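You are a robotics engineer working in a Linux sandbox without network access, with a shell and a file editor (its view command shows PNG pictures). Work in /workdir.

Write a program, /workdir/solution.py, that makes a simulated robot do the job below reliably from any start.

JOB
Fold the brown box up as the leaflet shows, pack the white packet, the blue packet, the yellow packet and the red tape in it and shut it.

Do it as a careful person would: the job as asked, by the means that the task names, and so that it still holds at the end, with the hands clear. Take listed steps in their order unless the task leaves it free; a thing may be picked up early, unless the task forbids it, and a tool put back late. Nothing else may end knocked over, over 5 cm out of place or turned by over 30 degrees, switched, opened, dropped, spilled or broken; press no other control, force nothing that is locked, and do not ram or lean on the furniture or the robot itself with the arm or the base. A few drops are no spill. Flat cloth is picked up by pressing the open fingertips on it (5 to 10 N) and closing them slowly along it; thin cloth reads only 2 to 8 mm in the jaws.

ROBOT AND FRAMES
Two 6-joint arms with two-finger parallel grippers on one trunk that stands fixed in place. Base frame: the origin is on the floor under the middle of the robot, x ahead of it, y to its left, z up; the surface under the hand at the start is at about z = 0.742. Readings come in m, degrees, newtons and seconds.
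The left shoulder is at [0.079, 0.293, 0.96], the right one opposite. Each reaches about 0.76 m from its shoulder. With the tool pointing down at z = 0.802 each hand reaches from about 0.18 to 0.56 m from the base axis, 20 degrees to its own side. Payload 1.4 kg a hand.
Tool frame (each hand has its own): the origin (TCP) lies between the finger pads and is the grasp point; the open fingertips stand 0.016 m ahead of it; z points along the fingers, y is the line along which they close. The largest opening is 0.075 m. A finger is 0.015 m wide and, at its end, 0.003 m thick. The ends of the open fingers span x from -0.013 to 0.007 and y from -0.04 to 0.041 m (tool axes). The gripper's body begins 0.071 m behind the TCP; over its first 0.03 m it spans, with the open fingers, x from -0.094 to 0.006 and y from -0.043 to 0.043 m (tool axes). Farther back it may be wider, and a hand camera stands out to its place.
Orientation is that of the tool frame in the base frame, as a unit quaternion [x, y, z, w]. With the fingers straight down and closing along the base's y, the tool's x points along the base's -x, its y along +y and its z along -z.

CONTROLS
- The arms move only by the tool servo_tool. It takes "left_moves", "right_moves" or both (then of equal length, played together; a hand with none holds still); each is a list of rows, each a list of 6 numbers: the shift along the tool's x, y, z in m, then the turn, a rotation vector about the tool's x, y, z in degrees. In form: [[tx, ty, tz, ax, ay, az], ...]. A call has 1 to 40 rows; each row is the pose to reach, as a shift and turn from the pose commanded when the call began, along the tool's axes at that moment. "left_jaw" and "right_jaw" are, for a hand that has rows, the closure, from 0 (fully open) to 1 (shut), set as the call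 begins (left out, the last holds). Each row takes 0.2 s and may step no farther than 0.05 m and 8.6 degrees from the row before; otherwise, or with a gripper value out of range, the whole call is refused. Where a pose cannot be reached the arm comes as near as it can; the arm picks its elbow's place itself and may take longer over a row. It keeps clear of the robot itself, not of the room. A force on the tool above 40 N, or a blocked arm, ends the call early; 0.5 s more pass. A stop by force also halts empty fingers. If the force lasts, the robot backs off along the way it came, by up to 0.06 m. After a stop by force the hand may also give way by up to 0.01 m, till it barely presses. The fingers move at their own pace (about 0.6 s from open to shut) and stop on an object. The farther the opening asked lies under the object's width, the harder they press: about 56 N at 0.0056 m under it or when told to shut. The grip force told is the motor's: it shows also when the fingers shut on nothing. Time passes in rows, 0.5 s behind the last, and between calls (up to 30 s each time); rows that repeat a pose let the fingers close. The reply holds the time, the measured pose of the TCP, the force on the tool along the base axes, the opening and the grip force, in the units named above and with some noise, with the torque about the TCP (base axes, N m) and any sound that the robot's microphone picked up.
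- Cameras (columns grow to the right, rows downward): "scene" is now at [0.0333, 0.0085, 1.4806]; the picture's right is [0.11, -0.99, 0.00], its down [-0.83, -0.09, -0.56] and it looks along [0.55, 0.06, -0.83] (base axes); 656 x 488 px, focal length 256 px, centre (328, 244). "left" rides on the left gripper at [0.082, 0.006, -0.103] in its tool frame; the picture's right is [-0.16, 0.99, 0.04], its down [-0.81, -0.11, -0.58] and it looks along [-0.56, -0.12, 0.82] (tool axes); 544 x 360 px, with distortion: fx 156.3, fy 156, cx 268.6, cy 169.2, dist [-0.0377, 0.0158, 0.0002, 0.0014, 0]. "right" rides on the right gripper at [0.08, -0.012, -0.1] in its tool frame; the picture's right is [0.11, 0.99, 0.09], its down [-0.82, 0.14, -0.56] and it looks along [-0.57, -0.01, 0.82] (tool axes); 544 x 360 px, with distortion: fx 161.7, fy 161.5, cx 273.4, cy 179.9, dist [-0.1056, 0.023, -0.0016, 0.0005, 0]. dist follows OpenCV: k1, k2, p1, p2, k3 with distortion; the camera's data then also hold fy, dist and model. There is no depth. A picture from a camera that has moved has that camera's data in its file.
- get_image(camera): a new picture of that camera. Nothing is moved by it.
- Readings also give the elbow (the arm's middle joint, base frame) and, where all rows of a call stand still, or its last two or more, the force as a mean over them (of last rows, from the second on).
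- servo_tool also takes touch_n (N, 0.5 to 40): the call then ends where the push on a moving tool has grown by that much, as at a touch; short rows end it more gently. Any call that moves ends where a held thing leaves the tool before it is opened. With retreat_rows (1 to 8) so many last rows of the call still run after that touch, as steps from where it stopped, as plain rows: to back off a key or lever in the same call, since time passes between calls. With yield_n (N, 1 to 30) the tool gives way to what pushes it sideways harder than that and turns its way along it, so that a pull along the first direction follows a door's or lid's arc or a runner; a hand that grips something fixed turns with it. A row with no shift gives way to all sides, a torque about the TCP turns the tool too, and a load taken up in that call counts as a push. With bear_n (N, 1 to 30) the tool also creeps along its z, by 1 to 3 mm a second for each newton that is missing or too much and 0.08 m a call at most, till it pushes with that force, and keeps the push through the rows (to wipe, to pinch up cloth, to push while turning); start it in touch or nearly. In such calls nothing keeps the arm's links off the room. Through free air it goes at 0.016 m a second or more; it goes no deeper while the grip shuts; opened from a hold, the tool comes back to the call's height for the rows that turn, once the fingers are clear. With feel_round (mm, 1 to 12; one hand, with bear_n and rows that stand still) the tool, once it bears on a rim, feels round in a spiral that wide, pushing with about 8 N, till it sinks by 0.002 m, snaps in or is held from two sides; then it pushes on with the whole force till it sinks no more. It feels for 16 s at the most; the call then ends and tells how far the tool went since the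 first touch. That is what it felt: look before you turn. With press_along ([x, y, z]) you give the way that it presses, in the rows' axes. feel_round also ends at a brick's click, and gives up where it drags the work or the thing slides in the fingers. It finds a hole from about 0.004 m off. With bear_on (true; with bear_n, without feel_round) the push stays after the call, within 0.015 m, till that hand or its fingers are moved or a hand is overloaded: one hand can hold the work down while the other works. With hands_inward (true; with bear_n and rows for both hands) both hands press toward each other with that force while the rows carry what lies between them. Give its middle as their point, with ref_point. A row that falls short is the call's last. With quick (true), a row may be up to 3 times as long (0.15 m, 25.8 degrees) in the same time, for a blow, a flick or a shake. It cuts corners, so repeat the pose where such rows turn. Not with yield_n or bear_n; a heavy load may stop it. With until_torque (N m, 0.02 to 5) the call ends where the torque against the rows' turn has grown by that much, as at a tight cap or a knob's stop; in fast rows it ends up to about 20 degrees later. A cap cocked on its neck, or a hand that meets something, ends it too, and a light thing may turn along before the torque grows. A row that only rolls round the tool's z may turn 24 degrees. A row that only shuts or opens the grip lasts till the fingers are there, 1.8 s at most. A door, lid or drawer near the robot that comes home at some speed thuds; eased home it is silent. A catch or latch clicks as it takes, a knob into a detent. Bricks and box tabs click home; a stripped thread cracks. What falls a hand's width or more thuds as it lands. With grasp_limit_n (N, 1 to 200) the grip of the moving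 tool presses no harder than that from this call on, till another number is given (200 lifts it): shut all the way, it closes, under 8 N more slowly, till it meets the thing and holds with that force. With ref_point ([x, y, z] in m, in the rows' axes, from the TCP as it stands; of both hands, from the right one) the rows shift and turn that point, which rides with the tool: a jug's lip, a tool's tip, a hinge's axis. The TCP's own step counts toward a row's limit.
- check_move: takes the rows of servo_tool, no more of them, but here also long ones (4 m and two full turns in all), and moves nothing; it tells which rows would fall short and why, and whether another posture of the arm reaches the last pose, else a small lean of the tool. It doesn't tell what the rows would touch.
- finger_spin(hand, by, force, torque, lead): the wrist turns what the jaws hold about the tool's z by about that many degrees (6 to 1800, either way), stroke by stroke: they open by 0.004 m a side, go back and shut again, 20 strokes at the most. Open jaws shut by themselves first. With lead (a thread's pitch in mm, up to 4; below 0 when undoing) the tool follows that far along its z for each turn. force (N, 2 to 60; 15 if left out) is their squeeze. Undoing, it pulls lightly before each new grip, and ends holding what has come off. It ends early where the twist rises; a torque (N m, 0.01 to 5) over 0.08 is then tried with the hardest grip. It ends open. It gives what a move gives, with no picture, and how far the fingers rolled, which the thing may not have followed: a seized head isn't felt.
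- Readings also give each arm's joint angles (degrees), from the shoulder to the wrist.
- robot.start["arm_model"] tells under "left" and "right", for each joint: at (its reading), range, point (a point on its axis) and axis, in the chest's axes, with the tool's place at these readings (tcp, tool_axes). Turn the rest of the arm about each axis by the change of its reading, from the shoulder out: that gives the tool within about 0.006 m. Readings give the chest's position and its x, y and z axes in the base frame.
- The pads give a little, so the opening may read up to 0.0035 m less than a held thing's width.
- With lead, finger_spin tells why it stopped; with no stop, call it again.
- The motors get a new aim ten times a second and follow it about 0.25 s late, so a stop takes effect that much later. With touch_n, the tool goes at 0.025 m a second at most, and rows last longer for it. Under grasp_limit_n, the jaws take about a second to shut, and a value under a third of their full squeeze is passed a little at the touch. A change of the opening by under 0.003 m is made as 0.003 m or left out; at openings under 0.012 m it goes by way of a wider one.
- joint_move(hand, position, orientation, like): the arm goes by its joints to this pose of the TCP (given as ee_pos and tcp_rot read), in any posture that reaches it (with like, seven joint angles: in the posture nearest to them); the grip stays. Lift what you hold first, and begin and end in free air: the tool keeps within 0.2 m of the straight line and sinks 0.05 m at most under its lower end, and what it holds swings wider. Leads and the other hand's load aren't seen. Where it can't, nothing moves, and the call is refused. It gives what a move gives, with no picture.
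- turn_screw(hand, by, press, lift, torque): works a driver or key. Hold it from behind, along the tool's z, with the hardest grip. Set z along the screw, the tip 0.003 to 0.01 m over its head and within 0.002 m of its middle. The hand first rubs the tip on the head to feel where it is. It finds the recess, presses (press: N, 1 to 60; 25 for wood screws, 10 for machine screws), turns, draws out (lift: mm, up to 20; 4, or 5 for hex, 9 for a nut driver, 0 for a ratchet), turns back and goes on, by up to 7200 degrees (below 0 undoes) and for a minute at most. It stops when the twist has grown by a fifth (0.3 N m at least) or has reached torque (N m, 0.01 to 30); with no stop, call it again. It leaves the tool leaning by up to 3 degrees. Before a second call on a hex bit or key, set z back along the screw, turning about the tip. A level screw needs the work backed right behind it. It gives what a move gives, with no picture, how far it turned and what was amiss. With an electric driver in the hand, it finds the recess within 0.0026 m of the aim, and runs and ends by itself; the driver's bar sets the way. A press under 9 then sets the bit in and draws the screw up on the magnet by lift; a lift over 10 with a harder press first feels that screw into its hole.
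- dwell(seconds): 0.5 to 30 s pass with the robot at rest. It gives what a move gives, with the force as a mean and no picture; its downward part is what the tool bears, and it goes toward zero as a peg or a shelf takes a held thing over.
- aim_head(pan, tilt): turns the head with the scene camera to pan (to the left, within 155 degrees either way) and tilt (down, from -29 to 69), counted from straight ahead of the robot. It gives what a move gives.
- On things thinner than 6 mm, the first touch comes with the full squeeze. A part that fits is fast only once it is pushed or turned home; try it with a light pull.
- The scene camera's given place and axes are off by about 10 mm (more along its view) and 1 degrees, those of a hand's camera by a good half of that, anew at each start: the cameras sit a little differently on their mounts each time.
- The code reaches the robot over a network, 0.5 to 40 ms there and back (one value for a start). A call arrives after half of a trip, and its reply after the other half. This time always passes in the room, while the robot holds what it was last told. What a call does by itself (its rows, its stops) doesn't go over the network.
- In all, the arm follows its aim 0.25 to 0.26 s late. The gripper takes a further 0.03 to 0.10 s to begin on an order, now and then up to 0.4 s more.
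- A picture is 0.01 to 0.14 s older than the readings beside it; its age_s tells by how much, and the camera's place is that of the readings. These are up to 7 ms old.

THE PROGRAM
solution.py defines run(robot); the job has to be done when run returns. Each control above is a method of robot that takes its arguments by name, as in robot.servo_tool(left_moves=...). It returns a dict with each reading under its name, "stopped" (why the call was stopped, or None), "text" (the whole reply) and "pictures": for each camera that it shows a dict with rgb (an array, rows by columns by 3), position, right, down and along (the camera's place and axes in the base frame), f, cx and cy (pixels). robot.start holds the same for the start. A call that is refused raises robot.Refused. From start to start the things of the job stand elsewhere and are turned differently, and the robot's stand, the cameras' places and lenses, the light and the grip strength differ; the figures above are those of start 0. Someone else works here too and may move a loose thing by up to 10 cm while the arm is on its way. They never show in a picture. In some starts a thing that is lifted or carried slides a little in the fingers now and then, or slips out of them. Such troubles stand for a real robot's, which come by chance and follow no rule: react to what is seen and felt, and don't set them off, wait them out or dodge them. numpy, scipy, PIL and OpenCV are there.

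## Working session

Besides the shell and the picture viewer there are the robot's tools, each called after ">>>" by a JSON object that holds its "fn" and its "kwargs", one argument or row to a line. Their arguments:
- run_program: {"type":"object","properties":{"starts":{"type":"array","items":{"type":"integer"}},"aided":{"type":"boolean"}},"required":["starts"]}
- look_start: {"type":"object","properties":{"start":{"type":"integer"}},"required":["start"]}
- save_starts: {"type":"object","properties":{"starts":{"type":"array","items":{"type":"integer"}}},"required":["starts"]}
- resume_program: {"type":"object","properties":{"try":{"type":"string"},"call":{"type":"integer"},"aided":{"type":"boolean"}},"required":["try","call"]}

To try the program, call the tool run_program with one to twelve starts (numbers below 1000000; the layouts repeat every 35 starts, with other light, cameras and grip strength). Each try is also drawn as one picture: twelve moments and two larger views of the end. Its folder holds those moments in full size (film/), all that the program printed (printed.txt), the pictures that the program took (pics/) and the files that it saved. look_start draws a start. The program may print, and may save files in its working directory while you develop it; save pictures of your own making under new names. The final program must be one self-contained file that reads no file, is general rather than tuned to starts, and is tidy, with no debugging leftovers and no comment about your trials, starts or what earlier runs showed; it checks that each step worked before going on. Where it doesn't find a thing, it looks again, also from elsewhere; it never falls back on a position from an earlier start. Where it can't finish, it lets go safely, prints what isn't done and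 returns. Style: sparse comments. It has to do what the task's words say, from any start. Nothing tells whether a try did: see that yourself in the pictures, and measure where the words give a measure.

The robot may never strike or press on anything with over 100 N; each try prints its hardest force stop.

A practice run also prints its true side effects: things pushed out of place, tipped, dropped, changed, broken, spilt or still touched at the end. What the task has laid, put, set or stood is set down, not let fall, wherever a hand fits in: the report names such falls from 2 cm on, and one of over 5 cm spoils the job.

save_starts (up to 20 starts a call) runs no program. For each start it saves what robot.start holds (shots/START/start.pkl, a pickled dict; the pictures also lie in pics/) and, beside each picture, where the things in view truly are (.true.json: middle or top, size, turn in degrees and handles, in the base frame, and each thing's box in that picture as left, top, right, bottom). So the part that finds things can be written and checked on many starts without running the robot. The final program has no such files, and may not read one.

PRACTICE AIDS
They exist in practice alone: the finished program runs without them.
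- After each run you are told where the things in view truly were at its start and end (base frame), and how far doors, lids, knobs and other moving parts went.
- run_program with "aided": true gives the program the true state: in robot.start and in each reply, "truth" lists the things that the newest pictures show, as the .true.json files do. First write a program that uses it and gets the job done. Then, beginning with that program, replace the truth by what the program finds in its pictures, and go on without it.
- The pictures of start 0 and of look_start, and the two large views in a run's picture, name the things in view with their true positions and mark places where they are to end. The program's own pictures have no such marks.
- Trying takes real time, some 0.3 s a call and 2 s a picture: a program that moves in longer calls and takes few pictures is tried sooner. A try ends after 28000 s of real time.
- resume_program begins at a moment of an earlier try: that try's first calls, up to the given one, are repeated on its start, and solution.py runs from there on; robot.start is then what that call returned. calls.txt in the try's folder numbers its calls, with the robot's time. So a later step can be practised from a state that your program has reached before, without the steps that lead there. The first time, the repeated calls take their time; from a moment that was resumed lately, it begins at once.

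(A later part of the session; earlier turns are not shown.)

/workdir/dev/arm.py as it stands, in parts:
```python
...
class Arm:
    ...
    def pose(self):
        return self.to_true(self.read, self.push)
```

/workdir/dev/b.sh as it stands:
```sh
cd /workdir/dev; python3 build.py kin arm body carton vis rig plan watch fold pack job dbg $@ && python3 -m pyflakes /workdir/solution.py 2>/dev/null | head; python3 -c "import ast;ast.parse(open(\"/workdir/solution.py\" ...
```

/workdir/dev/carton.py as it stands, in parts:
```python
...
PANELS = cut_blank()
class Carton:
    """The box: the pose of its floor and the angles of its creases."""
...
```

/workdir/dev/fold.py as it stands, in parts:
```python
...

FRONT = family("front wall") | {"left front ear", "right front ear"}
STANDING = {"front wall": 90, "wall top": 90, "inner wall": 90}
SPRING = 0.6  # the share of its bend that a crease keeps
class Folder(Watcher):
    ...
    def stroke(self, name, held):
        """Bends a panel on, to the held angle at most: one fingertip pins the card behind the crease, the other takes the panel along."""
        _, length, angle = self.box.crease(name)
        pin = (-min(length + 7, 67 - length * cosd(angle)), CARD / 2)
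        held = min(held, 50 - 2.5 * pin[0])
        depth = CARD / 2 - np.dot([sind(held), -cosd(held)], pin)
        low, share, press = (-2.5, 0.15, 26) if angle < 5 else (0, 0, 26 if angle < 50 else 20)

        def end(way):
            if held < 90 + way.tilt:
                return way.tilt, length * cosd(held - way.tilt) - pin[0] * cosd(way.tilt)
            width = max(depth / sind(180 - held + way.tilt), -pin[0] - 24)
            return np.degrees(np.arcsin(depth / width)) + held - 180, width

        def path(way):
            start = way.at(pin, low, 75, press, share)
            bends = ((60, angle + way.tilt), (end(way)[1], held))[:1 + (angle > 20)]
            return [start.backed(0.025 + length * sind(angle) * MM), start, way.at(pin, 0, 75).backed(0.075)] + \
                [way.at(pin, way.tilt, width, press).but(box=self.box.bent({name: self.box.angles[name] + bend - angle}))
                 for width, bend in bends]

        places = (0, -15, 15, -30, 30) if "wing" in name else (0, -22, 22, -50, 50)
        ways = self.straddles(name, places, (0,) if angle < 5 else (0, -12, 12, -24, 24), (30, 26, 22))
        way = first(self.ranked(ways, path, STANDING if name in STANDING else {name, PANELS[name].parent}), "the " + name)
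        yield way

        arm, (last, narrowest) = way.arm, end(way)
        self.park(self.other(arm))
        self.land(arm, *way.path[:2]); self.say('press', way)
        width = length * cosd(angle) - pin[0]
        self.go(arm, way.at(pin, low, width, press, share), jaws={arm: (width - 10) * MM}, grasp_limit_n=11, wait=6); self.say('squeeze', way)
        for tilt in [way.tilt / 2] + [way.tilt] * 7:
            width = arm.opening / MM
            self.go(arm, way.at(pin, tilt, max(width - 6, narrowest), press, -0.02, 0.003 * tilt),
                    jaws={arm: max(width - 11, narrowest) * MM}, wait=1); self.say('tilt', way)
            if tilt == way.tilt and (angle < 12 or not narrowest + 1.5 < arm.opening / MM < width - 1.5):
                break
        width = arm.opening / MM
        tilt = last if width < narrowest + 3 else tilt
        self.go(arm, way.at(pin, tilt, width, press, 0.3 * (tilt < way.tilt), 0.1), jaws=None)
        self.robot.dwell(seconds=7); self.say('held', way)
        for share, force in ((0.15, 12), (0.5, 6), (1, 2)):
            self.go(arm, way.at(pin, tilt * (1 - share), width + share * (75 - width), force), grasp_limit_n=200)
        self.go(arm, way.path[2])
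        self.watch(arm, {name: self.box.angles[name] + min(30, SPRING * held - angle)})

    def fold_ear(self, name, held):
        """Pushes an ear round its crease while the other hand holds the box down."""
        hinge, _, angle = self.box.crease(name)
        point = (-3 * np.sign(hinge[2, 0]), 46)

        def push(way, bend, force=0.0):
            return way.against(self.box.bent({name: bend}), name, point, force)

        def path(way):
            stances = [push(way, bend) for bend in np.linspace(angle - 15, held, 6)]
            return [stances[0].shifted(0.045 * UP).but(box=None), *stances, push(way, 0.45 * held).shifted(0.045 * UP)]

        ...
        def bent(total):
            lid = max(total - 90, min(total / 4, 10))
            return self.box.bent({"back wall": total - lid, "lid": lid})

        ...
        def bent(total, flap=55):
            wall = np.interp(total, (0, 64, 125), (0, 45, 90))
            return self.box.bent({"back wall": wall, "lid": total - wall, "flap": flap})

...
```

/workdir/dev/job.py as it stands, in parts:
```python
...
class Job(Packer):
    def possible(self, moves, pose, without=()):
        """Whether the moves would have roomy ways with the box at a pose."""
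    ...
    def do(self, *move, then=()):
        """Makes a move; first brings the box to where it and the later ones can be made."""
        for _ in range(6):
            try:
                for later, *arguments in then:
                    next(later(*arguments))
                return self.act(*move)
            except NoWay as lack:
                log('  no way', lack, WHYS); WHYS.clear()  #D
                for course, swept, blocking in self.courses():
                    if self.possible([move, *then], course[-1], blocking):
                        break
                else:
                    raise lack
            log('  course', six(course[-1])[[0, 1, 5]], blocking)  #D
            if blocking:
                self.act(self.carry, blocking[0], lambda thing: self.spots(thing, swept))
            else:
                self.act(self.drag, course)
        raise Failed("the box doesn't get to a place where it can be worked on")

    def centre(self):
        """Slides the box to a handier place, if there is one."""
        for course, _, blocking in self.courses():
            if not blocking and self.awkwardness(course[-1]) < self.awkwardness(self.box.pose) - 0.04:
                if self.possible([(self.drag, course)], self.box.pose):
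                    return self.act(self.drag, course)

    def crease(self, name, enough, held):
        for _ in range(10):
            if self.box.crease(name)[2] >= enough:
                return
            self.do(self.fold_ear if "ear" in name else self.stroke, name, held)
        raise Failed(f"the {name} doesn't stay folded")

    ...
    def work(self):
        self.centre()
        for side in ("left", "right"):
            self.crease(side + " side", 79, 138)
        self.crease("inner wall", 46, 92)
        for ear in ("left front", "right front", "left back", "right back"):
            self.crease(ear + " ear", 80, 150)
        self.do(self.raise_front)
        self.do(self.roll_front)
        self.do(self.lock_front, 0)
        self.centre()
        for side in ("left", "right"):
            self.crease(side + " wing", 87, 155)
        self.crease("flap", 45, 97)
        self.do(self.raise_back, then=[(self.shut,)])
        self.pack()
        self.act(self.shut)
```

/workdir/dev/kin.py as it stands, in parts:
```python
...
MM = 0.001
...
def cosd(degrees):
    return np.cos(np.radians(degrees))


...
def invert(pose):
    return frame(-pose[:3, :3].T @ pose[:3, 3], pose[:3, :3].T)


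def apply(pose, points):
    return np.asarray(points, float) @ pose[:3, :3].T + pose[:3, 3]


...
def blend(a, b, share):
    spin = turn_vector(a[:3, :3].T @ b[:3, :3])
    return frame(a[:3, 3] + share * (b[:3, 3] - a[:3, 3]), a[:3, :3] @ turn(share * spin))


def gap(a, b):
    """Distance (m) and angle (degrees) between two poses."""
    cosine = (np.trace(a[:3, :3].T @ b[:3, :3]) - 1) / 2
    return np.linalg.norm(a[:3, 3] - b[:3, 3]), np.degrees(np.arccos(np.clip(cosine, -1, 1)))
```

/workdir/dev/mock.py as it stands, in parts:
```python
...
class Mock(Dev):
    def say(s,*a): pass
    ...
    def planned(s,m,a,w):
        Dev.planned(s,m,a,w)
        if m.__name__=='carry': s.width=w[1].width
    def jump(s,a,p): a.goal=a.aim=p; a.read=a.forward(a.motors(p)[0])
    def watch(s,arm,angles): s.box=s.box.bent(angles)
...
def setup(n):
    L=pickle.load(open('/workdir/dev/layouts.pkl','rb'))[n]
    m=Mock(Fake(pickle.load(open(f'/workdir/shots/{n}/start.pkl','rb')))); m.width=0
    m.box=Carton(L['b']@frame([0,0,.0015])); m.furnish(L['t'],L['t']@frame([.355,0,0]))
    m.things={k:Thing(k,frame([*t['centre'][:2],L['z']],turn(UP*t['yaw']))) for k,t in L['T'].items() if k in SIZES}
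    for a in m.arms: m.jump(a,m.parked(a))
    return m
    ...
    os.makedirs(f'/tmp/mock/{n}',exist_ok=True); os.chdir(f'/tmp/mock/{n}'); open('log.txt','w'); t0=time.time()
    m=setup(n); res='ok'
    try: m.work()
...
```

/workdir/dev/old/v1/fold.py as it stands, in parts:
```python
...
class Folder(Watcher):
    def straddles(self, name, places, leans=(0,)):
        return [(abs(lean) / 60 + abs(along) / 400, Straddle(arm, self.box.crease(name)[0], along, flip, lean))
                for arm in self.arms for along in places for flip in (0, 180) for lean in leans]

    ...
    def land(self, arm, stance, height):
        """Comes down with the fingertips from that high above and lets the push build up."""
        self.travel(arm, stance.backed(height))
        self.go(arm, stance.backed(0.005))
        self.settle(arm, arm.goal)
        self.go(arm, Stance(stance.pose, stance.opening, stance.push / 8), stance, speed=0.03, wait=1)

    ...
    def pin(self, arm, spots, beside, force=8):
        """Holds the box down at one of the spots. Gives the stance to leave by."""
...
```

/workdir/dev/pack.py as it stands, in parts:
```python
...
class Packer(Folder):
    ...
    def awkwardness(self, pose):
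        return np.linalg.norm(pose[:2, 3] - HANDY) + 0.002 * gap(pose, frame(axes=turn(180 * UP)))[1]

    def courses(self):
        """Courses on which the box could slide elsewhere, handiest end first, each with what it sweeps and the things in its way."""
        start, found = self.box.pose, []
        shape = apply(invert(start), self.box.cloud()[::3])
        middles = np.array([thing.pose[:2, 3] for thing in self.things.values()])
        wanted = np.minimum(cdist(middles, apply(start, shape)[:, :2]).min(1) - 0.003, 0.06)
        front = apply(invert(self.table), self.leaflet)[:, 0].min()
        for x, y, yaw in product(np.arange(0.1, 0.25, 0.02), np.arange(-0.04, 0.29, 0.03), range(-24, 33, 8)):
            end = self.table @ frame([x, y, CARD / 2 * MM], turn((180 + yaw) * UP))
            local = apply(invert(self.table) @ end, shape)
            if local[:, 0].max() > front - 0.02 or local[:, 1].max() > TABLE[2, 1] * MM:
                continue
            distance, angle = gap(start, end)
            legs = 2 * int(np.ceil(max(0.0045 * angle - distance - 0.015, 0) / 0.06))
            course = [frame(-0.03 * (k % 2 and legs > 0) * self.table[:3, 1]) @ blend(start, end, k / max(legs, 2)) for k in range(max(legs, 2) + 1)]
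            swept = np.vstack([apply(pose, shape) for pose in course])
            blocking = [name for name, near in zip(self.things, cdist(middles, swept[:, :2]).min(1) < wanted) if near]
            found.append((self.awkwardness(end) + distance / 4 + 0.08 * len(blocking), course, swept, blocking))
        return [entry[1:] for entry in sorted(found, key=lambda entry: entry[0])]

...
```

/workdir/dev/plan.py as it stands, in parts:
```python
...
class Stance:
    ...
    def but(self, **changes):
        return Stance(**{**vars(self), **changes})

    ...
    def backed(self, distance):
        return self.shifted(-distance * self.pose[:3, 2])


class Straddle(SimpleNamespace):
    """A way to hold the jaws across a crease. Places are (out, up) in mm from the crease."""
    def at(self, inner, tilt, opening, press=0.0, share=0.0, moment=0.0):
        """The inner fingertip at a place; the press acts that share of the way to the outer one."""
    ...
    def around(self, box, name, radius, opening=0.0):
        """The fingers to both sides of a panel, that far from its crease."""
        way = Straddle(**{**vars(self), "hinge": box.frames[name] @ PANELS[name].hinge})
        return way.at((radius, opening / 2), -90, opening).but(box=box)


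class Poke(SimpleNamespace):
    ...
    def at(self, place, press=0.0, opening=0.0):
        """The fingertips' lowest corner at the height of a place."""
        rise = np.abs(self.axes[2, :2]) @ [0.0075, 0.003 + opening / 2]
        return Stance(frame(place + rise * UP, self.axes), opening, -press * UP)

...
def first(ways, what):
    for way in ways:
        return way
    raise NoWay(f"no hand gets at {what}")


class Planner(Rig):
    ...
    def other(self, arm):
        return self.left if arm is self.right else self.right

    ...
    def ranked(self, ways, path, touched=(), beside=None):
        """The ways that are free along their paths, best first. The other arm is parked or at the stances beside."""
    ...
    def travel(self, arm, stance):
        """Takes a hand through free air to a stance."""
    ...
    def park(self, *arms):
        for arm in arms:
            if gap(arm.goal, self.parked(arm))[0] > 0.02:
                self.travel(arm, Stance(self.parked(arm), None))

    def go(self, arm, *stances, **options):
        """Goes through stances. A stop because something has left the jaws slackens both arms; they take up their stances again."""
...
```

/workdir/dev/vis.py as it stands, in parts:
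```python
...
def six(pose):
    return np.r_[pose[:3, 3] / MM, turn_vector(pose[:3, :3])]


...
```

>>> {"fn": "run_program", "kwargs": {
  "starts": [4,1,5,7],
  "aided": true
}}

```text
start 4: the program ran to its end; ended at 216 s after 112 calls; force stops 0; side effects: none; picture: runs/075_start4/film.png
truly, at the start (base frame, m): brown box middle [0.393, -0.143, 0.75], turned 168.0 degrees; white packet middle [0.421, 0.098, 0.76], turned -165.0 degrees; brown box inside top [0.392, -0.144, 0.752], turned 168.0 degrees; blue packet middle [0.313, 0.122, 0.759], turned 141.0 degrees; yellow packet middle [0.442, 0.166, 0.759], turned -8.0 degrees; red tape middle [0.593, 0.143, 0.758], turned 104.0 degrees; knurled nut middle [0.405, 0.284, 0.756], turned 139.0 degrees; brown box right side middle [0.278, -0.118, 0.75], turned to 0.0 degrees (shut 90.0, open 0.0); oil bottle middle [0.404, 0.349, 0.787], turned -82.0 degrees; small buffing wheel middle [0.328, 0.301, 0.756], turned -99.0 degrees; brown box right front ear middle [0.304, 0.002, 0.75], turned to -0.0 degrees (shut 90.0, open 0.0); brown box front wall middle [0.418, -0.023, 0.75], turned to -0.0 degrees (shut 90.0, open 0.0); large buffing wheel middle [0.254, 0.286, 0.756], turned -91.0 degrees; brown box wall top middle [0.424, 0.005, 0.75], turned to -0.0 degrees (shut 90.0, open 0.0); brown box right back ear middle [0.253, -0.237, 0.75], turned to 0.0 degrees (shut 90.0, open 0.0); brown box inner wall middle [0.43, 0.033, 0.75], turned to 0.0 degrees (shut 90.0, open 0.0)
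truly, at the end (base frame, m): brown box middle [0.393, -0.142, 0.75], turned 168.0 degrees; white packet middle [0.421, 0.099, 0.76], turned -165.0 degrees; brown box inside top [0.392, -0.144, 0.752], turned 168.0 degrees; blue packet middle [0.313, 0.122, 0.759], turned 141.0 degrees; yellow packet middle [0.442, 0.166, 0.759], turned -8.0 degrees; red tape middle [0.593, 0.143, 0.758], turned 104.0 degrees; brown box inner wall middle [0.43, 0.033, 0.75], turned to 0.1 degrees (shut 90.0, open 0.0); brown box wall top middle [0.424, 0.006, 0.75], turned to 0.2 degrees (shut 90.0, open 0.0); brown box front wall middle [0.418, -0.023, 0.75], turned to -0.0 degrees (shut 90.0, open 0.0); brown box left front ear middle [0.533, -0.047, 0.75], turned to 0.0 degrees (shut 90.0, open 0.0); brown box right front ear middle [0.304, 0.002, 0.75], turned to 0.0 degrees (shut 90.0, open 0.0); brown box left side middle [0.507, -0.167, 0.75], turned to 0.1 degrees (shut 90.0, open 0.0); brown box right side middle [0.278, -0.118, 0.75], turned to 0.0 degrees (shut 90.0, open 0.0); polishing case middle [0.243, 0.525, 0.786], turned -91.0 degrees; knurled nut middle [0.405, 0.284, 0.756], turned 139.0 degrees; small buffing wheel middle [0.328, 0.301, 0.756], turned -99.0 degrees
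truly, parts that move: brown box right side turns from 90 (shut) to 0 (open) degrees: 0 at the start, 0 to 15.1 on the way, 0 at the end; brown box right front ear turns from 90 (shut) to 0 (open) degrees: -0 at the start, -0 to -0 on the way, 0 at the end; brown box front wall turns from 90 (shut) to 0 (open) degrees: -0 at the start, -0.1 to -0 on the way, -0 at the end; brown box wall top turns from 90 (shut) to 0 (open) degrees: -0 at the start, -0 to 1.4 on the way, 0.2 at the end; brown box right back ear turns from 90 (shut) to 0 (open) degrees: 0 at the start, 0 to 0 on the way, 0 at the end; brown box inner wall turns from 90 (shut) to 0 (open) degrees: 0 at the start, -0.1 to 1 on the way, 0.1 at the end; brown box back wall turns from 90 (shut) to 0 (open) degrees: -0 at the start, -0 to -0 on the way, -0 at the end; brown box left side turns from 90 (shut) to 0 (open) degrees: 0 at the start, 0 to 14.7 on the way, 0.1 at the end

start 1: the program ran to its end; ended at 220 s after 108 calls; force stops 0; side effects: none; picture: runs/075_start1/film.png
truly, at the start (base frame, m): brown box middle [0.445, -0.045, 0.732], turned 166.0 degrees; white packet middle [0.323, 0.156, 0.741], turned 63.0 degrees; brown box inside top [0.444, -0.047, 0.733], turned 166.0 degrees; blue packet middle [0.549, 0.216, 0.741], turned 174.0 degrees; yellow packet middle [0.647, 0.23, 0.74], turned -1.0 degrees; red tape middle [0.444, 0.2, 0.74], turned 42.0 degrees; polishing case middle [0.203, 0.587, 0.767], turned -92.0 degrees; brown box right side middle [0.331, -0.017, 0.732], turned to 0.0 degrees (shut 90.0, open 0.0); brown box right back ear middle [0.302, -0.136, 0.732], turned to 0.0 degrees (shut 90.0, open 0.0); white polish bar middle [0.386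, 0.57, 0.742], turned -81.0 degrees; small buffing wheel middle [0.371, 0.394, 0.737], turned -57.0 degrees; large buffing wheel middle [0.27, 0.316, 0.737], turned -61.0 degrees; medium buffing wheel middle [0.154, 0.323, 0.737], turned -101.0 degrees; oil bottle middle [0.438, 0.445, 0.768], turned -35.0 degrees; brown polish bar middle [0.432, 0.525, 0.742], turned -63.0 degrees; green polish bar middle [0.39, 0.629, 0.742], turned -93.0 degrees
truly, at the end (base frame, m): brown box middle [0.444, -0.045, 0.732], turned 166.0 degrees; white packet middle [0.323, 0.156, 0.741], turned 63.0 degrees; brown box inside top [0.444, -0.047, 0.733], turned 166.0 degrees; blue packet middle [0.549, 0.216, 0.741], turned 174.0 degrees; red tape middle [0.444, 0.2, 0.74], turned 42.0 degrees; brown box inner wall middle [0.487, 0.129, 0.735], turned to -0.1 degrees (shut 90.0, open 0.0); brown box wall top middle [0.481, 0.101, 0.732], turned to 5.3 degrees (shut 90.0, open 0.0); brown box front wall middle [0.474, 0.073, 0.732], turned to -0.0 degrees (shut 90.0, open 0.0); brown box right front ear middle [0.36, 0.102, 0.732], turned to 0.0 degrees (shut 90.0, open 0.0); brown box left front ear middle [0.587, 0.045, 0.732], turned to 0.0 degrees (shut 90.0, open 0.0); knurled nut middle [0.423, 0.333, 0.738], turned 130.0 degrees; brown box right side middle [0.33, -0.017, 0.732], turned to 0.1 degrees (shut 90.0, open 0.0); brown box left side middle [0.558, -0.074, 0.732], turned to 0.1 degrees (shut 90.0, open 0.0); large buffing wheel middle [0.27, 0.316, 0.737], turned -61.0 degrees; small buffing wheel middle [0.371, 0.394, 0.737], turned -57.0 degrees; brown box back wall middle [0.414, -0.164, 0.732], turned to 0.0 degrees (shut 90.0, open 0.0)
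truly, parts that move: brown box right side turns from 90 (shut) to 0 (open) degrees: 0 at the start, 0 to 14.4 on the way, 0.1 at the end; brown box right back ear turns from 90 (shut) to 0 (open) degrees: 0 at the start, 0 to 0 on the way, 0 at the end; brown box right front ear turns from 90 (shut) to 0 (open) degrees: -0 at the start, -0 to -0 on the way, 0 at the end; brown box back wall turns from 90 (shut) to 0 (open) degrees: -0 at the start, -0 to -0 on the way, 0 at the end; brown box right lid wing turns from 90 (shut) to 0 (open) degrees: 0 at the start, 0 to 0 on the way, 0 at the end; brown box front wall turns from 90 (shut) to 0 (open) degrees: -0 at the start, -0.1 to -0 on the way, -0 at the end; brown box lid flap turns from 90 (shut) to 0 (open) degrees: 0 at the start, 0 to 13.9 on the way, 11.1 at the end; brown box inner wall turns from 90 (shut) to 0 (open) degrees: -0 at the start, -0.1 to 14.8 on the way, -0.1 at the end

start 5: the program ran to its end; ended at 226 s after 106 calls; force stops 0; side effects: none; picture: runs/075_start5/film.png
truly, at the start (base frame, m): brown box middle [0.421, -0.077, 0.745], turned 163.0 degrees; white packet middle [0.515, 0.177, 0.754], turned 179.0 degrees; brown box inside top [0.42, -0.079, 0.746], turned 163.0 degrees; blue packet middle [0.367, 0.182, 0.754], turned -46.0 degrees; yellow packet middle [0.616, 0.233, 0.753], turned 89.0 degrees; red tape middle [0.442, 0.253, 0.753], turned -165.0 degrees; brown box right side middle [0.309, -0.043, 0.745], turned to 0.0 degrees (shut 90.0, open 0.0); brown box right back ear middle [0.273, -0.16, 0.745], turned to 0.0 degrees (shut 90.0, open 0.0); brown box right front ear middle [0.344, 0.074, 0.745], turned to -0.0 degrees (shut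 90.0, open 0.0); brown box back wall middle [0.385, -0.194, 0.745], turned to -0.0 degrees (shut 90.0, open 0.0); large buffing wheel middle [0.293, 0.37, 0.75], turned -107.0 degrees; brown box front wall middle [0.456, 0.04, 0.745], turned to -0.0 degrees (shut 90.0, open 0.0); small buffing wheel middle [0.36, 0.387, 0.75], turned -89.0 degrees; knurled nut middle [0.425, 0.366, 0.751], turned 128.0 degrees; brown box right lid wing middle [0.247, -0.278, 0.745], turned to 0.0 degrees (shut 90.0, open 0.0); brown box inner wall middle [0.473, 0.094, 0.745], turned to -0.0 degrees (shut 90.0, open 0.0)
truly, at the end (base frame, m): brown box middle [0.421, -0.076, 0.745], turned 163.0 degrees; white packet middle [0.515, 0.177, 0.754], turned 179.0 degrees; brown box inside top [0.421, -0.078, 0.746], turned 163.0 degrees; blue packet middle [0.367, 0.182, 0.754], turned -46.0 degrees; yellow packet middle [0.616, 0.233, 0.753], turned 89.0 degrees; red tape middle [0.442, 0.253, 0.753], turned -165.0 degrees; brown box inner wall middle [0.474, 0.095, 0.748], turned to 2.1 degrees (shut 90.0, open 0.0); brown box wall top middle [0.466, 0.068, 0.745], turned to 4.7 degrees (shut 90.0, open 0.0); brown box front wall middle [0.457, 0.041, 0.745], turned to -0.0 degrees (shut 90.0, open 0.0); brown box right front ear middle [0.346, 0.075, 0.745], turned to 0.0 degrees (shut 90.0, open 0.0); brown box left front ear middle [0.569, 0.007, 0.745], turned to 0.0 degrees (shut 90.0, open 0.0); brown box right side middle [0.309, -0.042, 0.745], turned to 0.6 degrees (shut 90.0, open 0.0); brown box left side middle [0.533, -0.111, 0.745], turned to 0.1 degrees (shut 90.0, open 0.0); knurled nut middle [0.425, 0.366, 0.751], turned 128.0 degrees; brown box lid flap middle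 [0.318, -0.412, 0.751], turned to 16.8 degrees (shut 90.0, open 0.0); small buffing wheel middle [0.36, 0.387, 0.75], turned -89.0 degrees
truly, parts that move: brown box right side turns from 90 (shut) to 0 (open) degrees: 0 at the start, 0 to 5.6 on the way, 0.6 at the end; brown box right back ear turns from 90 (shut) to 0 (open) degrees: 0 at the start, 0 to 0 on the way, 0 at the end; brown box right front ear turns from 90 (shut) to 0 (open) degrees: -0 at the start, -0 to -0 on the way, 0 at the end; brown box back wall turns from 90 (shut) to 0 (open) degrees: -0 at the start, -0 to -0 on the way, -0 at the end; brown box front wall turns from 90 (shut) to 0 (open) degrees: -0 at the start, -0.3 to -0 on the way, -0 at the end; brown box right lid wing turns from 90 (shut) to 0 (open) degrees: 0 at the start, 0 to 0 on the way, 0 at the end; brown box inner wall turns from 90 (shut) to 0 (open) degrees: -0 at the start, -0.1 to 15.9 on the way, 2.1 at the end; brown box wall top turns from 90 (shut) to 0 (open) degrees: -0 at the start, -0 to 18.7 on the way, 4.7 at the end

start 7: the program ran to its end; ended at 214 s after 109 calls; force stops 0; side effects: none; picture: runs/075_start7/film.png
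truly, at the start (base frame, m): brown box middle [0.437, -0.133, 0.744], turned -179.0 degrees; white packet middle [0.591, 0.182, 0.753], turned 20.0 degrees; brown box inside top [0.437, -0.135, 0.745], turned -179.0 degrees; blue packet middle [0.31, 0.245, 0.753], turned -163.0 degrees; yellow packet middle [0.42, 0.249, 0.752], turned 176.0 degrees; red tape middle [0.32, 0.164, 0.752], turned 24.0 degrees; brown box right side middle [0.32, -0.136, 0.744], turned to 0.0 degrees (shut 90.0, open 0.0); brown box right front ear middle [0.317, -0.013, 0.744], turned to -0.0 degrees (shut 90.0, open 0.0); brown box front wall middle [0.434, -0.011, 0.744], turned to -0.0 degrees (shut 90.0, open 0.0); small buffing wheel middle [0.365, 0.368, 0.749], turned -85.0 degrees; brown box right back ear middle [0.323, -0.257, 0.744], turned to 0.0 degrees (shut 90.0, open 0.0); brown box wall top middle [0.434, 0.018, 0.744], turned to -0.0 degrees (shut 90.0, open 0.0); brown box inner wall middle [0.433, 0.047, 0.744], turned to 0.0 degrees (shut 90.0, open 0.0); large buffing wheel middle [0.258, 0.369, 0.749], turned -103.0 degrees; brown box back wall middle [0.44, -0.255, 0.744], turned to -0.0 degrees (shut 90.0, open 0.0); knurled nut middle [0.443, 0.423, 0.75], turned 97.0 degrees
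truly, at the end (base frame, m): brown box middle [0.438, -0.132, 0.744], turned -179.0 degrees; white packet middle [0.591, 0.182, 0.753], turned 20.0 degrees; brown box inside top [0.438, -0.134, 0.745], turned -179.0 degrees; blue packet middle [0.31, 0.245, 0.753], turned -163.0 degrees; yellow packet middle [0.42, 0.249, 0.752], turned 176.0 degrees; red tape middle [0.32, 0.164, 0.752], turned 24.0 degrees; brown box inner wall middle [0.435, 0.048, 0.747], turned to 0.4 degrees (shut 90.0, open 0.0); brown box wall top middle [0.435, 0.019, 0.744], turned to 5.5 degrees (shut 90.0, open 0.0); brown box front wall middle [0.436, -0.01, 0.744], turned to -0.0 degrees (shut 90.0, open 0.0); brown box right front ear middle [0.319, -0.012, 0.745], turned to 0.0 degrees (shut 90.0, open 0.0); brown box left front ear middle [0.553, -0.007, 0.744], turned to 0.0 degrees (shut 90.0, open 0.0); brown box right side middle [0.321, -0.134, 0.745], turned to 2.1 degrees (shut 90.0, open 0.0); brown box left side middle [0.555, -0.13, 0.744], turned to 0.0 degrees (shut 90.0, open 0.0); box leaflet middle [0.689, -0.097, 0.875], turned -89.0 degrees; brown box back wall middle [0.441, -0.254, 0.744], turned to 0.0 degrees (shut 90.0, open 0.0); brown box right back ear middle [0.324, -0.256, 0.745], turned to 0.0 degrees (shut 90.0, open 0.0)
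truly, parts that move: brown box right side turns from 90 (shut) to 0 (open) degrees: 0 at the start, 0 to 15.2 on the way, 2.1 at the end; brown box right front ear turns from 90 (shut) to 0 (open) degrees: -0 at the start, -0 to -0 on the way, 0 at the end; brown box front wall turns from 90 (shut) to 0 (open) degrees: -0 at the start, -0.1 to -0 on the way, -0 at the end; brown box right back ear turns from 90 (shut) to 0 (open) degrees: 0 at the start, 0 to 0 on the way, 0 at the end; brown box wall top turns from 90 (shut) to 0 (open) degrees: -0 at the start, -0 to 18.8 on the way, 5.5 at the end; brown box inner wall turns from 90 (shut) to 0 (open) degrees: 0 at the start, 0 to 14.9 on the way, 0.4 at the end; brown box back wall turns from 90 (shut) to 0 (open) degrees: -0 at the start, -0.1 to -0 on the way, 0 at the end; brown box left side turns from 90 (shut) to 0 (open) degrees: 0 at the start, 0 to 0 on the way, 0 at the end
```

```bash
cd /workdir/runs; for d in 075*; do echo == $d; cat $d/log.txt | cut -c1-260; done | head -330
```

```text
== 075_start1
Ls r S15 p8 r0 L14 0/58.7/12(i-6 dz-2.0) 2/58.7/12 4/58.3/12 7/58.3/11 11/58.3/10 14/58.0/9 0/49.3/0 0/49.3/0(i-8 dz10.7) rest 0
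Lw r S15 p8 r0 L0 0/50.4/15(i-6 dz-1.5) 2/50.4/15 4/50.4/15 8/50.0/14 11/50.0/14 0/40.7/0 0/40.7/0(i-7 dz6.8) rest 0
flap r S15 p22 r0 L0 0/63.0/13(i-23 dz-2.3) 14/51.8/0(i-16 dz24.8) rest 11
right wing noway
Rs r S15 p16 r1 L0 0/64.1/14(i-15 dz-2.8) 2/64.1/14 4/64.1/14 8/64.1/12 11/63.7/11 14/63.4/10 0/54.7/0 0/54.7/0(i-15 dz11.8) rest 0
in l S15 p8 r0 L-14 0/65.9/14(i-11 dz-2.5) 33/53.6/4(i-3 dz26.0) rest 5
DONE 108 219.9
== 075_start4
Ls r S15 p8 r0 L14 0/60.2/17(i-7 dz-2.0) 2/60.2/16 4/59.5/13 8/59.4/12 11/59.2/11 15/59.0/10 0/46.7/0 0/46.7/0(i-9 dz10.4) rest 0
Lw r S15 p8 r0 L0 0/52.7/10(i-8 dz-2.2) 2/52.7/10 5/52.6/10 8/52.3/16 11/52.2/15 14/52.0/14 0/39.1/0 0/39.1/0(i-8 dz8.2) rest 0
flap r S15 p22 r0 L0 0/63.8/14(i-21 dz-2.3) 42/53.3/1(i-14 dz25.8) rest 16
right wing noway
Rs r S15 p16 r1 L0 0/62.6/10(i-15 dz-2.8) 2/62.6/10 4/62.6/10 8/62.3/17 12/62.2/15 15/61.9/14 0/55.6/0 0/55.6/0(i-13 dz12.2) rest 0
in r S15 p8 r0 L-14 0/68.6/10(i-9 dz-2.0) 2/53.8/0(i-10 dz24.7) rest 0
DONE 112 216.2
== 075_start5
Ls r S15 p8 r0 L14 0/60.0/10(i-9 dz-2.0) 1/60.0/10 3/60.0/10 7/59.7/9 11/58.8/12 14/58.5/11 0/49.5/0 0/49.5/0(i-9 dz10.8) rest 0
Lw r S15 p8 r0 L0 0/53.1/10(i-9 dz-2.1) 2/53.1/9 4/53.1/10 8/52.8/16 11/52.8/15 0/40.5/0 0/40.5/0(i-8 dz6.6) rest 0
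flap r S15 p22 r0 L0 0/63.6/15(i-23 dz-2.4) 42/53.4/1(i-16 dz25.9) rest 17
right wing noway
Rs r S15 p16 r1 L0 0/71.4/10(i-15 dz-3.5) 1/63.6/12 2/63.6/12 6/63.6/11 1/55.2/0 1/55.2/0(i-14 dz6.3) rest 1
in l S15 p8 r0 L-14 0/66.0/11(i-10 dz-2.6) 33/54.3/5(i-1 dz26.3) rest 7
DONE 106 225.8
== 075_start7
left side noway
Lw r S15 p8 r0 L0 0/50.3/15(i-7 dz-2.1) 2/50.1/15 5/50.0/14 8/49.8/13 11/49.8/12 15/49.6/12 0/40.2/0 0/40.2/0(i-9 dz8.6) rest 0
flap r S15 p22 r0 L0 0/69.2/14(i-23 dz-3.0) 0/51.9/0(i-22 dz23.6) rest 0
Rw r S15 p8 r1 L0 0/46.8/12(i-3 dz-1.5) 2/46.8/12 4/46.8/11 7/46.6/11 0/41.2/0 0/41.2/0(i-5 dz5.0) rest 0
Rs r S15 p16 r1 L0 0/62.9/15(i-15 dz-2.7) 2/62.7/14 4/62.6/14 8/62.4/13 12/62.3/12 15/62.0/10 2/54.6/0 2/54.6/0(i-13 dz11.9) rest 2
in l S15 p8 r0 L-14 0/65.0/12(i-10 dz-2.7) 32/53.8/6(i-4 dz25.6) rest 6
DONE 109 214.3
```

```bash
cd /workdir/dev
cat > t2.py <<'E'
from mock import *
for n in range(35):
    m=setup(n); out=[]
    for name in ('left side','right side'):
        r=''
        for a in (0,16,30,55,70):
            m.box=m.box.bent({'left side':0,'right side':0,name:a})
            try: w=next(m.stroke(name,138)); r+=' '+w.arm.name[0]+'%d/%d/%.0f'%(abs(w.lean),w.tilt,10*w.ease)
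            except NoWay: r+=' -'
        out.append(r)
    print(n,six(m.box.pose)[[0,1,5]].round(),*out,sep=' |')
E
python3 - <<'E'
s=open('fold.py').read()
a=s.index("        places = (0, -15"); b=s.index("    def fold_ear")
s=s[:a]+'''        places = (0, -15, 15, -30, 30) if "wing" in name else (0, -22, 22, -50, 50)
        ways = self.straddles(name, places, (0, -12, 12, -22, 22, -30, 30), (30, 26, 22))
        way = first(self.ranked(ways, path, STANDING if name in STANDING else {name, PANELS[name].parent}), "the " + name)
        yield way

        def tilt_to(tilts, closer, **options):
            width = arm.opening / MM
            self.go(arm, *(way.at(pin, tilt, max(width - closer / 2, narrowest), press, -0.01, 0.003 * tilt) for tilt in tilts),
                    jaws={arm: max(width - closer, narrowest) * MM}, **options); self.say('tilt', way)
            return narrowest + 1.5 < arm.opening / MM < width - 1.5

        arm, (last, narrowest) = way.arm, end(way)
        self.park(self.other(arm))
        self.land(arm, *way.path[:2]); self.say('press', way)
        width = length * cosd(angle) - pin[0]
        self.go(arm, way.at(pin, low, width, press, share), jaws={arm: (width - 10) * MM}, grasp_limit_n=11, wait=6); self.say('squeeze', way)
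        if low:  # A new crease resists most at about 16 degrees: a fresh squeeze carries it past that.
            tilt_to([low] * 4 + [1, 4, 7], 11, grasp_limit_n=16)
            tilt_to([7, 7, 13, 19], 5, grasp_limit_n=200)
        tilt_to(np.linspace(19 if low else 3, way.tilt, 8), 14, grasp_limit_n=11)
        for _ in range(6 * (angle > 20)):
            if not tilt_to([way.tilt] * 2, 11):
                break
        width = arm.opening / MM
        tilt = last if width < narrowest + 3 else way.tilt
        self.go(arm, way.at(pin, tilt, width, press, 0.3 * (tilt < way.tilt), 0.1), jaws=None, wait=32); self.say('held', way)
        for share, force in ((0.15, 12), (0.5, 6), (0.75, 0)):
            self.go(arm, way.at(np.add(pin, (0, 3 * (not force))), tilt * (1 - share), width + share * (75 - width), force), grasp_limit_n=200)
        self.go(arm, way.path[2])
        self.watch(arm, {name: self.box.angles[name] + min(20, SPRING * held - angle)})

'''+s[b:]
s=s.replace("(-2.5, 0.15, 26) if angle < 5 else","(-2.5, 0.08, 26) if angle < 6 else")
open('fold.py','w').write(s)
E
export OMP_NUM_THREADS=1; time python3 t2.py
```

```text
0 |[ 477. -112. -168.] | - - - - - | r0/26/10 r0/26/10 r0/26/10 r0/22/10 r0/22/10
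1 |[445. -45. 166.] | r12/30/10 r12/30/10 r12/30/10 r12/30/10 r12/30/10 | r0/30/10 r0/30/10 r0/30/9 r0/30/10 r12/30/10
2 |[ 343. -131.  160.] | r0/30/10 r0/30/10 r0/30/10 r0/30/10 r0/30/10 | r12/30/10 r12/30/10 r12/30/9 r0/30/10 r0/30/10
3 |[ 469. -127. -176.] | - - - r12/30/8 r0/30/10 | r0/30/10 r0/30/10 r0/30/10 r0/26/10 r0/26/10
4 |[ 393. -143.  168.] | r0/30/10 r0/30/10 r0/30/10 r0/30/10 r0/30/10 | r0/30/10 r0/30/10 r0/30/10 r0/30/10 r0/30/10
5 |[421. -77. 163.] | r0/30/10 r0/30/10 r0/30/10 r0/30/10 r0/30/10 | r0/30/10 r0/30/10 r0/30/10 r0/30/10 r0/30/10
6 |[ 527. -214.  158.] | r22/30/1 r22/30/9 r30/30/10 r12/30/7 r0/30/7 | r12/30/10 r12/30/10 r12/30/10 r12/26/10 r22/30/10
7 |[ 437. -133. -179.] | - - - r0/30/9 r0/30/10 | r0/30/10 r0/30/10 r0/30/10 r0/30/10 r0/30/10
8 |[487. -79. 177.] | - r30/30/1 - r12/30/7 r12/30/7 | r12/30/10 r12/30/10 r12/26/10 r22/30/10 r12/22/10
9 |[476. -60. 167.] | r30/30/10 r22/30/10 r22/30/10 r12/30/10 r12/30/10 | r0/30/10 r0/30/10 r12/30/10 r12/30/10 r12/30/10
10 |[ 502. -147. -174.] | - - - - - | r0/26/10 r0/26/10 r0/26/10 r0/22/10 r0/22/10
11 |[ 353. -222. -178.] | r0/30/10 r0/30/10 r0/30/10 r0/30/10 r0/30/10 | r30/30/1 l30/30/2 l30/30/5 r12/30/5 r0/30/6
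12 |[ 423. -181.  175.] | r0/30/8 r0/30/10 r0/30/10 r0/30/10 r0/30/10 | r0/30/10 r0/30/10 r0/30/10 r0/30/10 r0/30/10
13 |[ 384. -126.  151.] | r0/30/10 r0/30/10 r0/30/10 r0/30/10 r0/30/10 | r0/30/10 r0/30/10 r0/30/10 r0/30/10 r0/30/10
14 |[ 387.  -88. -165.] | r0/30/10 r0/30/10 r0/30/10 r0/30/10 r0/30/10 | l0/30/9 l0/30/10 l12/30/10 r0/30/10 r0/30/10
15 |[ 485. -212.  167.] | r12/30/9 r12/30/10 r12/30/10 r0/30/10 r0/30/10 | r0/30/10 r0/30/10 r0/30/10 r0/26/10 r0/30/9
16 |[ 315. -138.  146.] | r0/30/10 r0/30/10 r0/30/10 r0/30/10 r0/30/10 | r12/30/9 r12/30/10 r12/30/5 r0/30/8 r0/30/8
17 |[ 442. -321.  169.] | r0/30/10 r0/30/10 r0/30/10 r0/30/10 r0/30/10 | r0/30/10 r0/30/10 r0/30/10 r0/30/10 r0/30/10
18 |[468. -77. 167.] | r22/30/10 r22/30/10 r22/30/10 r12/30/10 r12/30/10 | r0/30/10 r0/30/10 r0/30/9 r12/30/10 r12/30/10
19 |[ 443.  -89. -170.] | - l30/30/8 l30/30/10 r0/30/8 r0/30/10 | r0/30/10 r0/30/10 r0/30/10 r0/26/10 r0/26/10
20 |[ 367. -163.  169.] | r0/30/10 r0/30/10 r0/30/10 r0/30/10 r0/30/10 | r12/30/10 r12/30/10 r12/30/10 r0/30/10 r0/30/10
21 |[386. -63. 173.] | r0/30/10 r0/30/10 r0/30/10 r0/30/10 r0/30/10 | r0/30/10 r0/30/10 r0/30/10 r0/30/10 r0/30/10
22 |[ 511.  -81. -163.] | - - - - - | r0/22/10 r0/22/10 r12/22/10 l30/30/10 l30/30/8
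23 |[ 367. -153. -175.] | r0/30/10 r0/30/10 r0/30/10 r0/30/10 r0/30/10 | l30/30/6 l30/30/8 l22/30/3 r12/30/10 r0/30/10
24 |[ 419. -126.  179.] | r0/30/10 r0/30/10 r0/30/10 r0/30/10 r0/30/10 | r0/30/10 r0/30/10 r0/30/10 r0/30/10 r0/30/10
25 |[ 406. -119. -171.] | r0/30/10 r0/30/10 r0/30/10 r0/30/10 r0/30/10 | r12/30/10 r0/30/10 r0/30/10 r0/30/10 r0/30/10
26 |[ 463. -198. -179.] | r22/30/1 r12/30/6 r12/30/9 r0/30/10 r0/30/10 | r0/30/10 r0/30/10 r0/30/10 r0/30/10 r0/30/10
27 |[ 485. -175. -177.] | - - - - r12/30/7 | r0/30/10 r0/30/10 r0/26/10 r0/26/10 r0/22/10
28 |[ 477. -332.  177.] | - - - r0/30/10 r0/30/10 | r0/30/10 r0/30/10 r0/30/10 r0/30/10 r0/26/10
29 |[ 525. -228.  160.] | - r22/30/2 r30/30/2 r12/30/8 r0/30/7 | r0/26/10 r12/30/10 r12/30/10 r12/26/10 r12/26/10
30 |[ 391. -142. -179.] | r0/30/5 r0/30/8 r0/30/9 r0/30/10 r0/30/10 | r12/30/10 r0/30/8 r0/30/10 r0/30/10 r0/30/10
31 |[ 369. -142.  179.] | r0/30/10 r0/30/10 r0/30/10 r0/30/10 r0/30/10 | r22/30/9 r12/30/8 r12/30/10 r0/30/10 r0/30/10
32 |[ 433. -158.  171.] | r0/30/1 r0/30/3 r0/30/5 r0/30/10 r0/30/10 | r0/30/10 r0/30/10 r0/30/10 r0/30/10 r0/30/10
33 |[337. -55. 137.] | r0/30/10 r0/30/10 r0/30/10 r0/30/10 r0/30/10 | r0/30/10 r0/30/10 r0/30/9 r0/30/10 r0/30/10
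34 |[ 373. -134.  179.] | r0/30/10 r0/30/10 r0/30/10 r0/30/10 r0/30/10 | r22/30/9 r12/30/10 r12/30/10 r0/30/10 r0/30/10
real	0m36.903s
user	0m36.821s
sys	0m0.052s
```

```bash
cd /workdir/dev; python3 - <<'E'
s=open('pack.py').read()
a=s.index("            distance, angle = gap(start, end)")
s=s[:a]+'''            course = [blend(start, end, share) for share in np.linspace(0, 1, 4)]
            swept = np.vstack([apply(pose, shape) for pose in course])
            blocking = [name for name, near in zip(self.things, cdist(middles, swept[:, :2]).min(1) < wanted) if near]
            found.append((self.awkwardness(end) + gap(start, end)[0] / 4 + 0.08 * len(blocking), course, swept, blocking))
        return [entry[1:] for entry in sorted(found, key=lambda entry: entry[0])]

    def drag(self, course):
        """Slides the box by one of its raised sides."""
        def path(way):
            grip = way.around(self.box.bent({way.name: way.tilt}), way.name, 30)
            moved = [grip.but(pose=pose @ invert(course[0]) @ grip.pose, box=Carton(pose, grip.box.angles)) for pose in course]
            start, end = grip.but(opening=0.04), moved[-1].but(opening=0.04)
            return [start.backed(0.05), start, *moved, end, end.backed(0.05)]

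        ways = [Straddle(**vars(way), name=name) for name in SIDES if self.box.angles[name] > 45
                for way in self.straddles(name, (0, -40, 40), (0, -15, 15, -30, 30), np.minimum(self.box.angles[name] + np.array([15, 5]), 90))]
        way = first(self.ranked(ways, path, SIDES), "the box's sides")
        yield way

        self.park(self.other(way.arm))
        self.travel(way.arm, way.path[0])
        self.go(way.arm, way.path[1])
        self.go(way.arm, way.path[2], wait=3); self.say('pinched', way.arm)
        self.go(way.arm, *way.path[3:-2], speed=0.05); self.say('dragged', way.arm)
        self.box = Carton(course[-1], self.box.angles)
        self.go(way.arm, way.path[-2], wait=2)
        self.go(way.arm, way.path[-1])
        self.watch(way.arm, {})
'''
s=s.replace("front - 0.02 or","front - 0.012 or")
open('pack.py','w').write(s)
s=open('fold.py').read()
s=s.replace('FRONT = family','SIDES = ("left side", "right side")\nFRONT = family')
open('fold.py','w').write(s)
s=open('job.py').read()
s=s.replace("if self.possible([move, *then], course[-1], blocking):","if self.possible([move, *then], course[-1], blocking) and self.possible([(self.drag, course)], course[0], blocking):")
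s=s.replace('''        self.centre()
        for side in ("left", "right"):
            self.crease(side + " side", 79, 138)
''','''        for side in SIDES[::1 if self.box.pose[0, 3] < 0.39 else -1]:
            self.crease(side, 72, 138)
            self.centre()
''')
open('job.py','w').write(s)
E
sed -i "s/    m=setup(n); res='ok'/    m=setup(n); res='ok'; m.stop=os.environ.get('STOP')/; s/        if m.__name__=='carry': s.width/        if m.__name__==s.stop: raise Failed('stop')\n&/" mock.py
cat > mall.sh <<'E'
cd /workdir/dev; export OMP_NUM_THREADS=1; (python3 mock.py $(seq 0 2 34) > /tmp/m0.txt 2>&1 & python3 mock.py $(seq 1 2 34) > /tmp/m1.txt 2>&1; wait); sort -n /tmp/m0.txt /tmp/m1.txt | cut -c1-200
E
bash b.sh aided x2; time STOP=raise_front bash mall.sh
```

```text
0 4s drags 1 carries 0 slides 0 lacks 0 FAILED stop {}
1 3s drags 0 carries 0 slides 0 lacks 0 FAILED stop {}
2 43s drags 6 carries 0 slides 0 lacks 0 FAILED the box doesn't get to a place where it can be worked on {}
3 4s drags 1 carries 0 slides 0 lacks 0 FAILED stop {}
4 3s drags 0 carries 0 slides 0 lacks 0 FAILED stop {}
5 3s drags 0 carries 0 slides 0 lacks 0 FAILED stop {}
6 3s drags 1 carries 0 slides 0 lacks 0 FAILED stop {}
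7 4s drags 1 carries 0 slides 0 lacks 0 FAILED stop {}
8 5s drags 2 carries 1 slides 0 lacks 0 FAILED stop {}
9 3s drags 1 carries 0 slides 0 lacks 0 FAILED stop {}
10 3s drags 1 carries 0 slides 0 lacks 0 FAILED stop {}
11 8s drags 1 carries 0 slides 0 lacks 0 FAILED stop {}
12 3s drags 0 carries 0 slides 0 lacks 0 FAILED stop {}
13 7s drags 1 carries 0 slides 0 lacks 2 FAILED stop {}
14 4s drags 1 carries 0 slides 0 lacks 0 FAILED stop {}
15 3s drags 1 carries 0 slides 0 lacks 0 FAILED stop {}
16 23s drags 0 carries 0 slides 0 lacks 0 FAILED no hand gets at the blue packet {'reach': 4971, 'plate0': 3460, 'arm0': 46, 'plate1': 9, 'plate': 1, 'touched2': 9, 'touched': 3, 'things2': 1, 'leafle
17 26s drags 1 carries 2 slides 0 lacks 0 FAILED stop {}
18 4s drags 1 carries 0 slides 0 lacks 0 FAILED stop {}
19 3s drags 1 carries 0 slides 0 lacks 0 FAILED stop {}
20 4s drags 1 carries 0 slides 0 lacks 0 FAILED stop {}
21 3s drags 0 carries 0 slides 0 lacks 0 FAILED stop {}
22 4s drags 1 carries 0 slides 0 lacks 0 FAILED stop {}
23 9s drags 1 carries 0 slides 0 lacks 0 FAILED stop {}
24 2s drags 0 carries 0 slides 0 lacks 0 FAILED stop {}
25 4s drags 1 carries 0 slides 0 lacks 0 FAILED stop {}
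26 5s drags 1 carries 0 slides 0 lacks 1 FAILED stop {}
27 4s drags 2 carries 0 slides 0 lacks 0 FAILED stop {}
28 183s drags 1 carries 6 slides 0 lacks 0 FAILED the box doesn't get to a place where it can be worked on {}
29 10s drags 2 carries 1 slides 0 lacks 0 FAILED stop {}
30 8s drags 3 carries 0 slides 0 lacks 0 FAILED stop {}
31 4s drags 0 carries 0 slides 0 lacks 0 FAILED stop {}
32 6s drags 0 carries 0 slides 0 lacks 1 FAILED stop {}
33 76s drags 0 carries 6 slides 0 lacks 0 FAILED the box doesn't get to a place where it can be worked on {}
34 4s drags 0 carries 0 slides 0 lacks 0 FAILED stop {}
real	5m10.765s
user	8m0.731s
sys	0m0.232s
```

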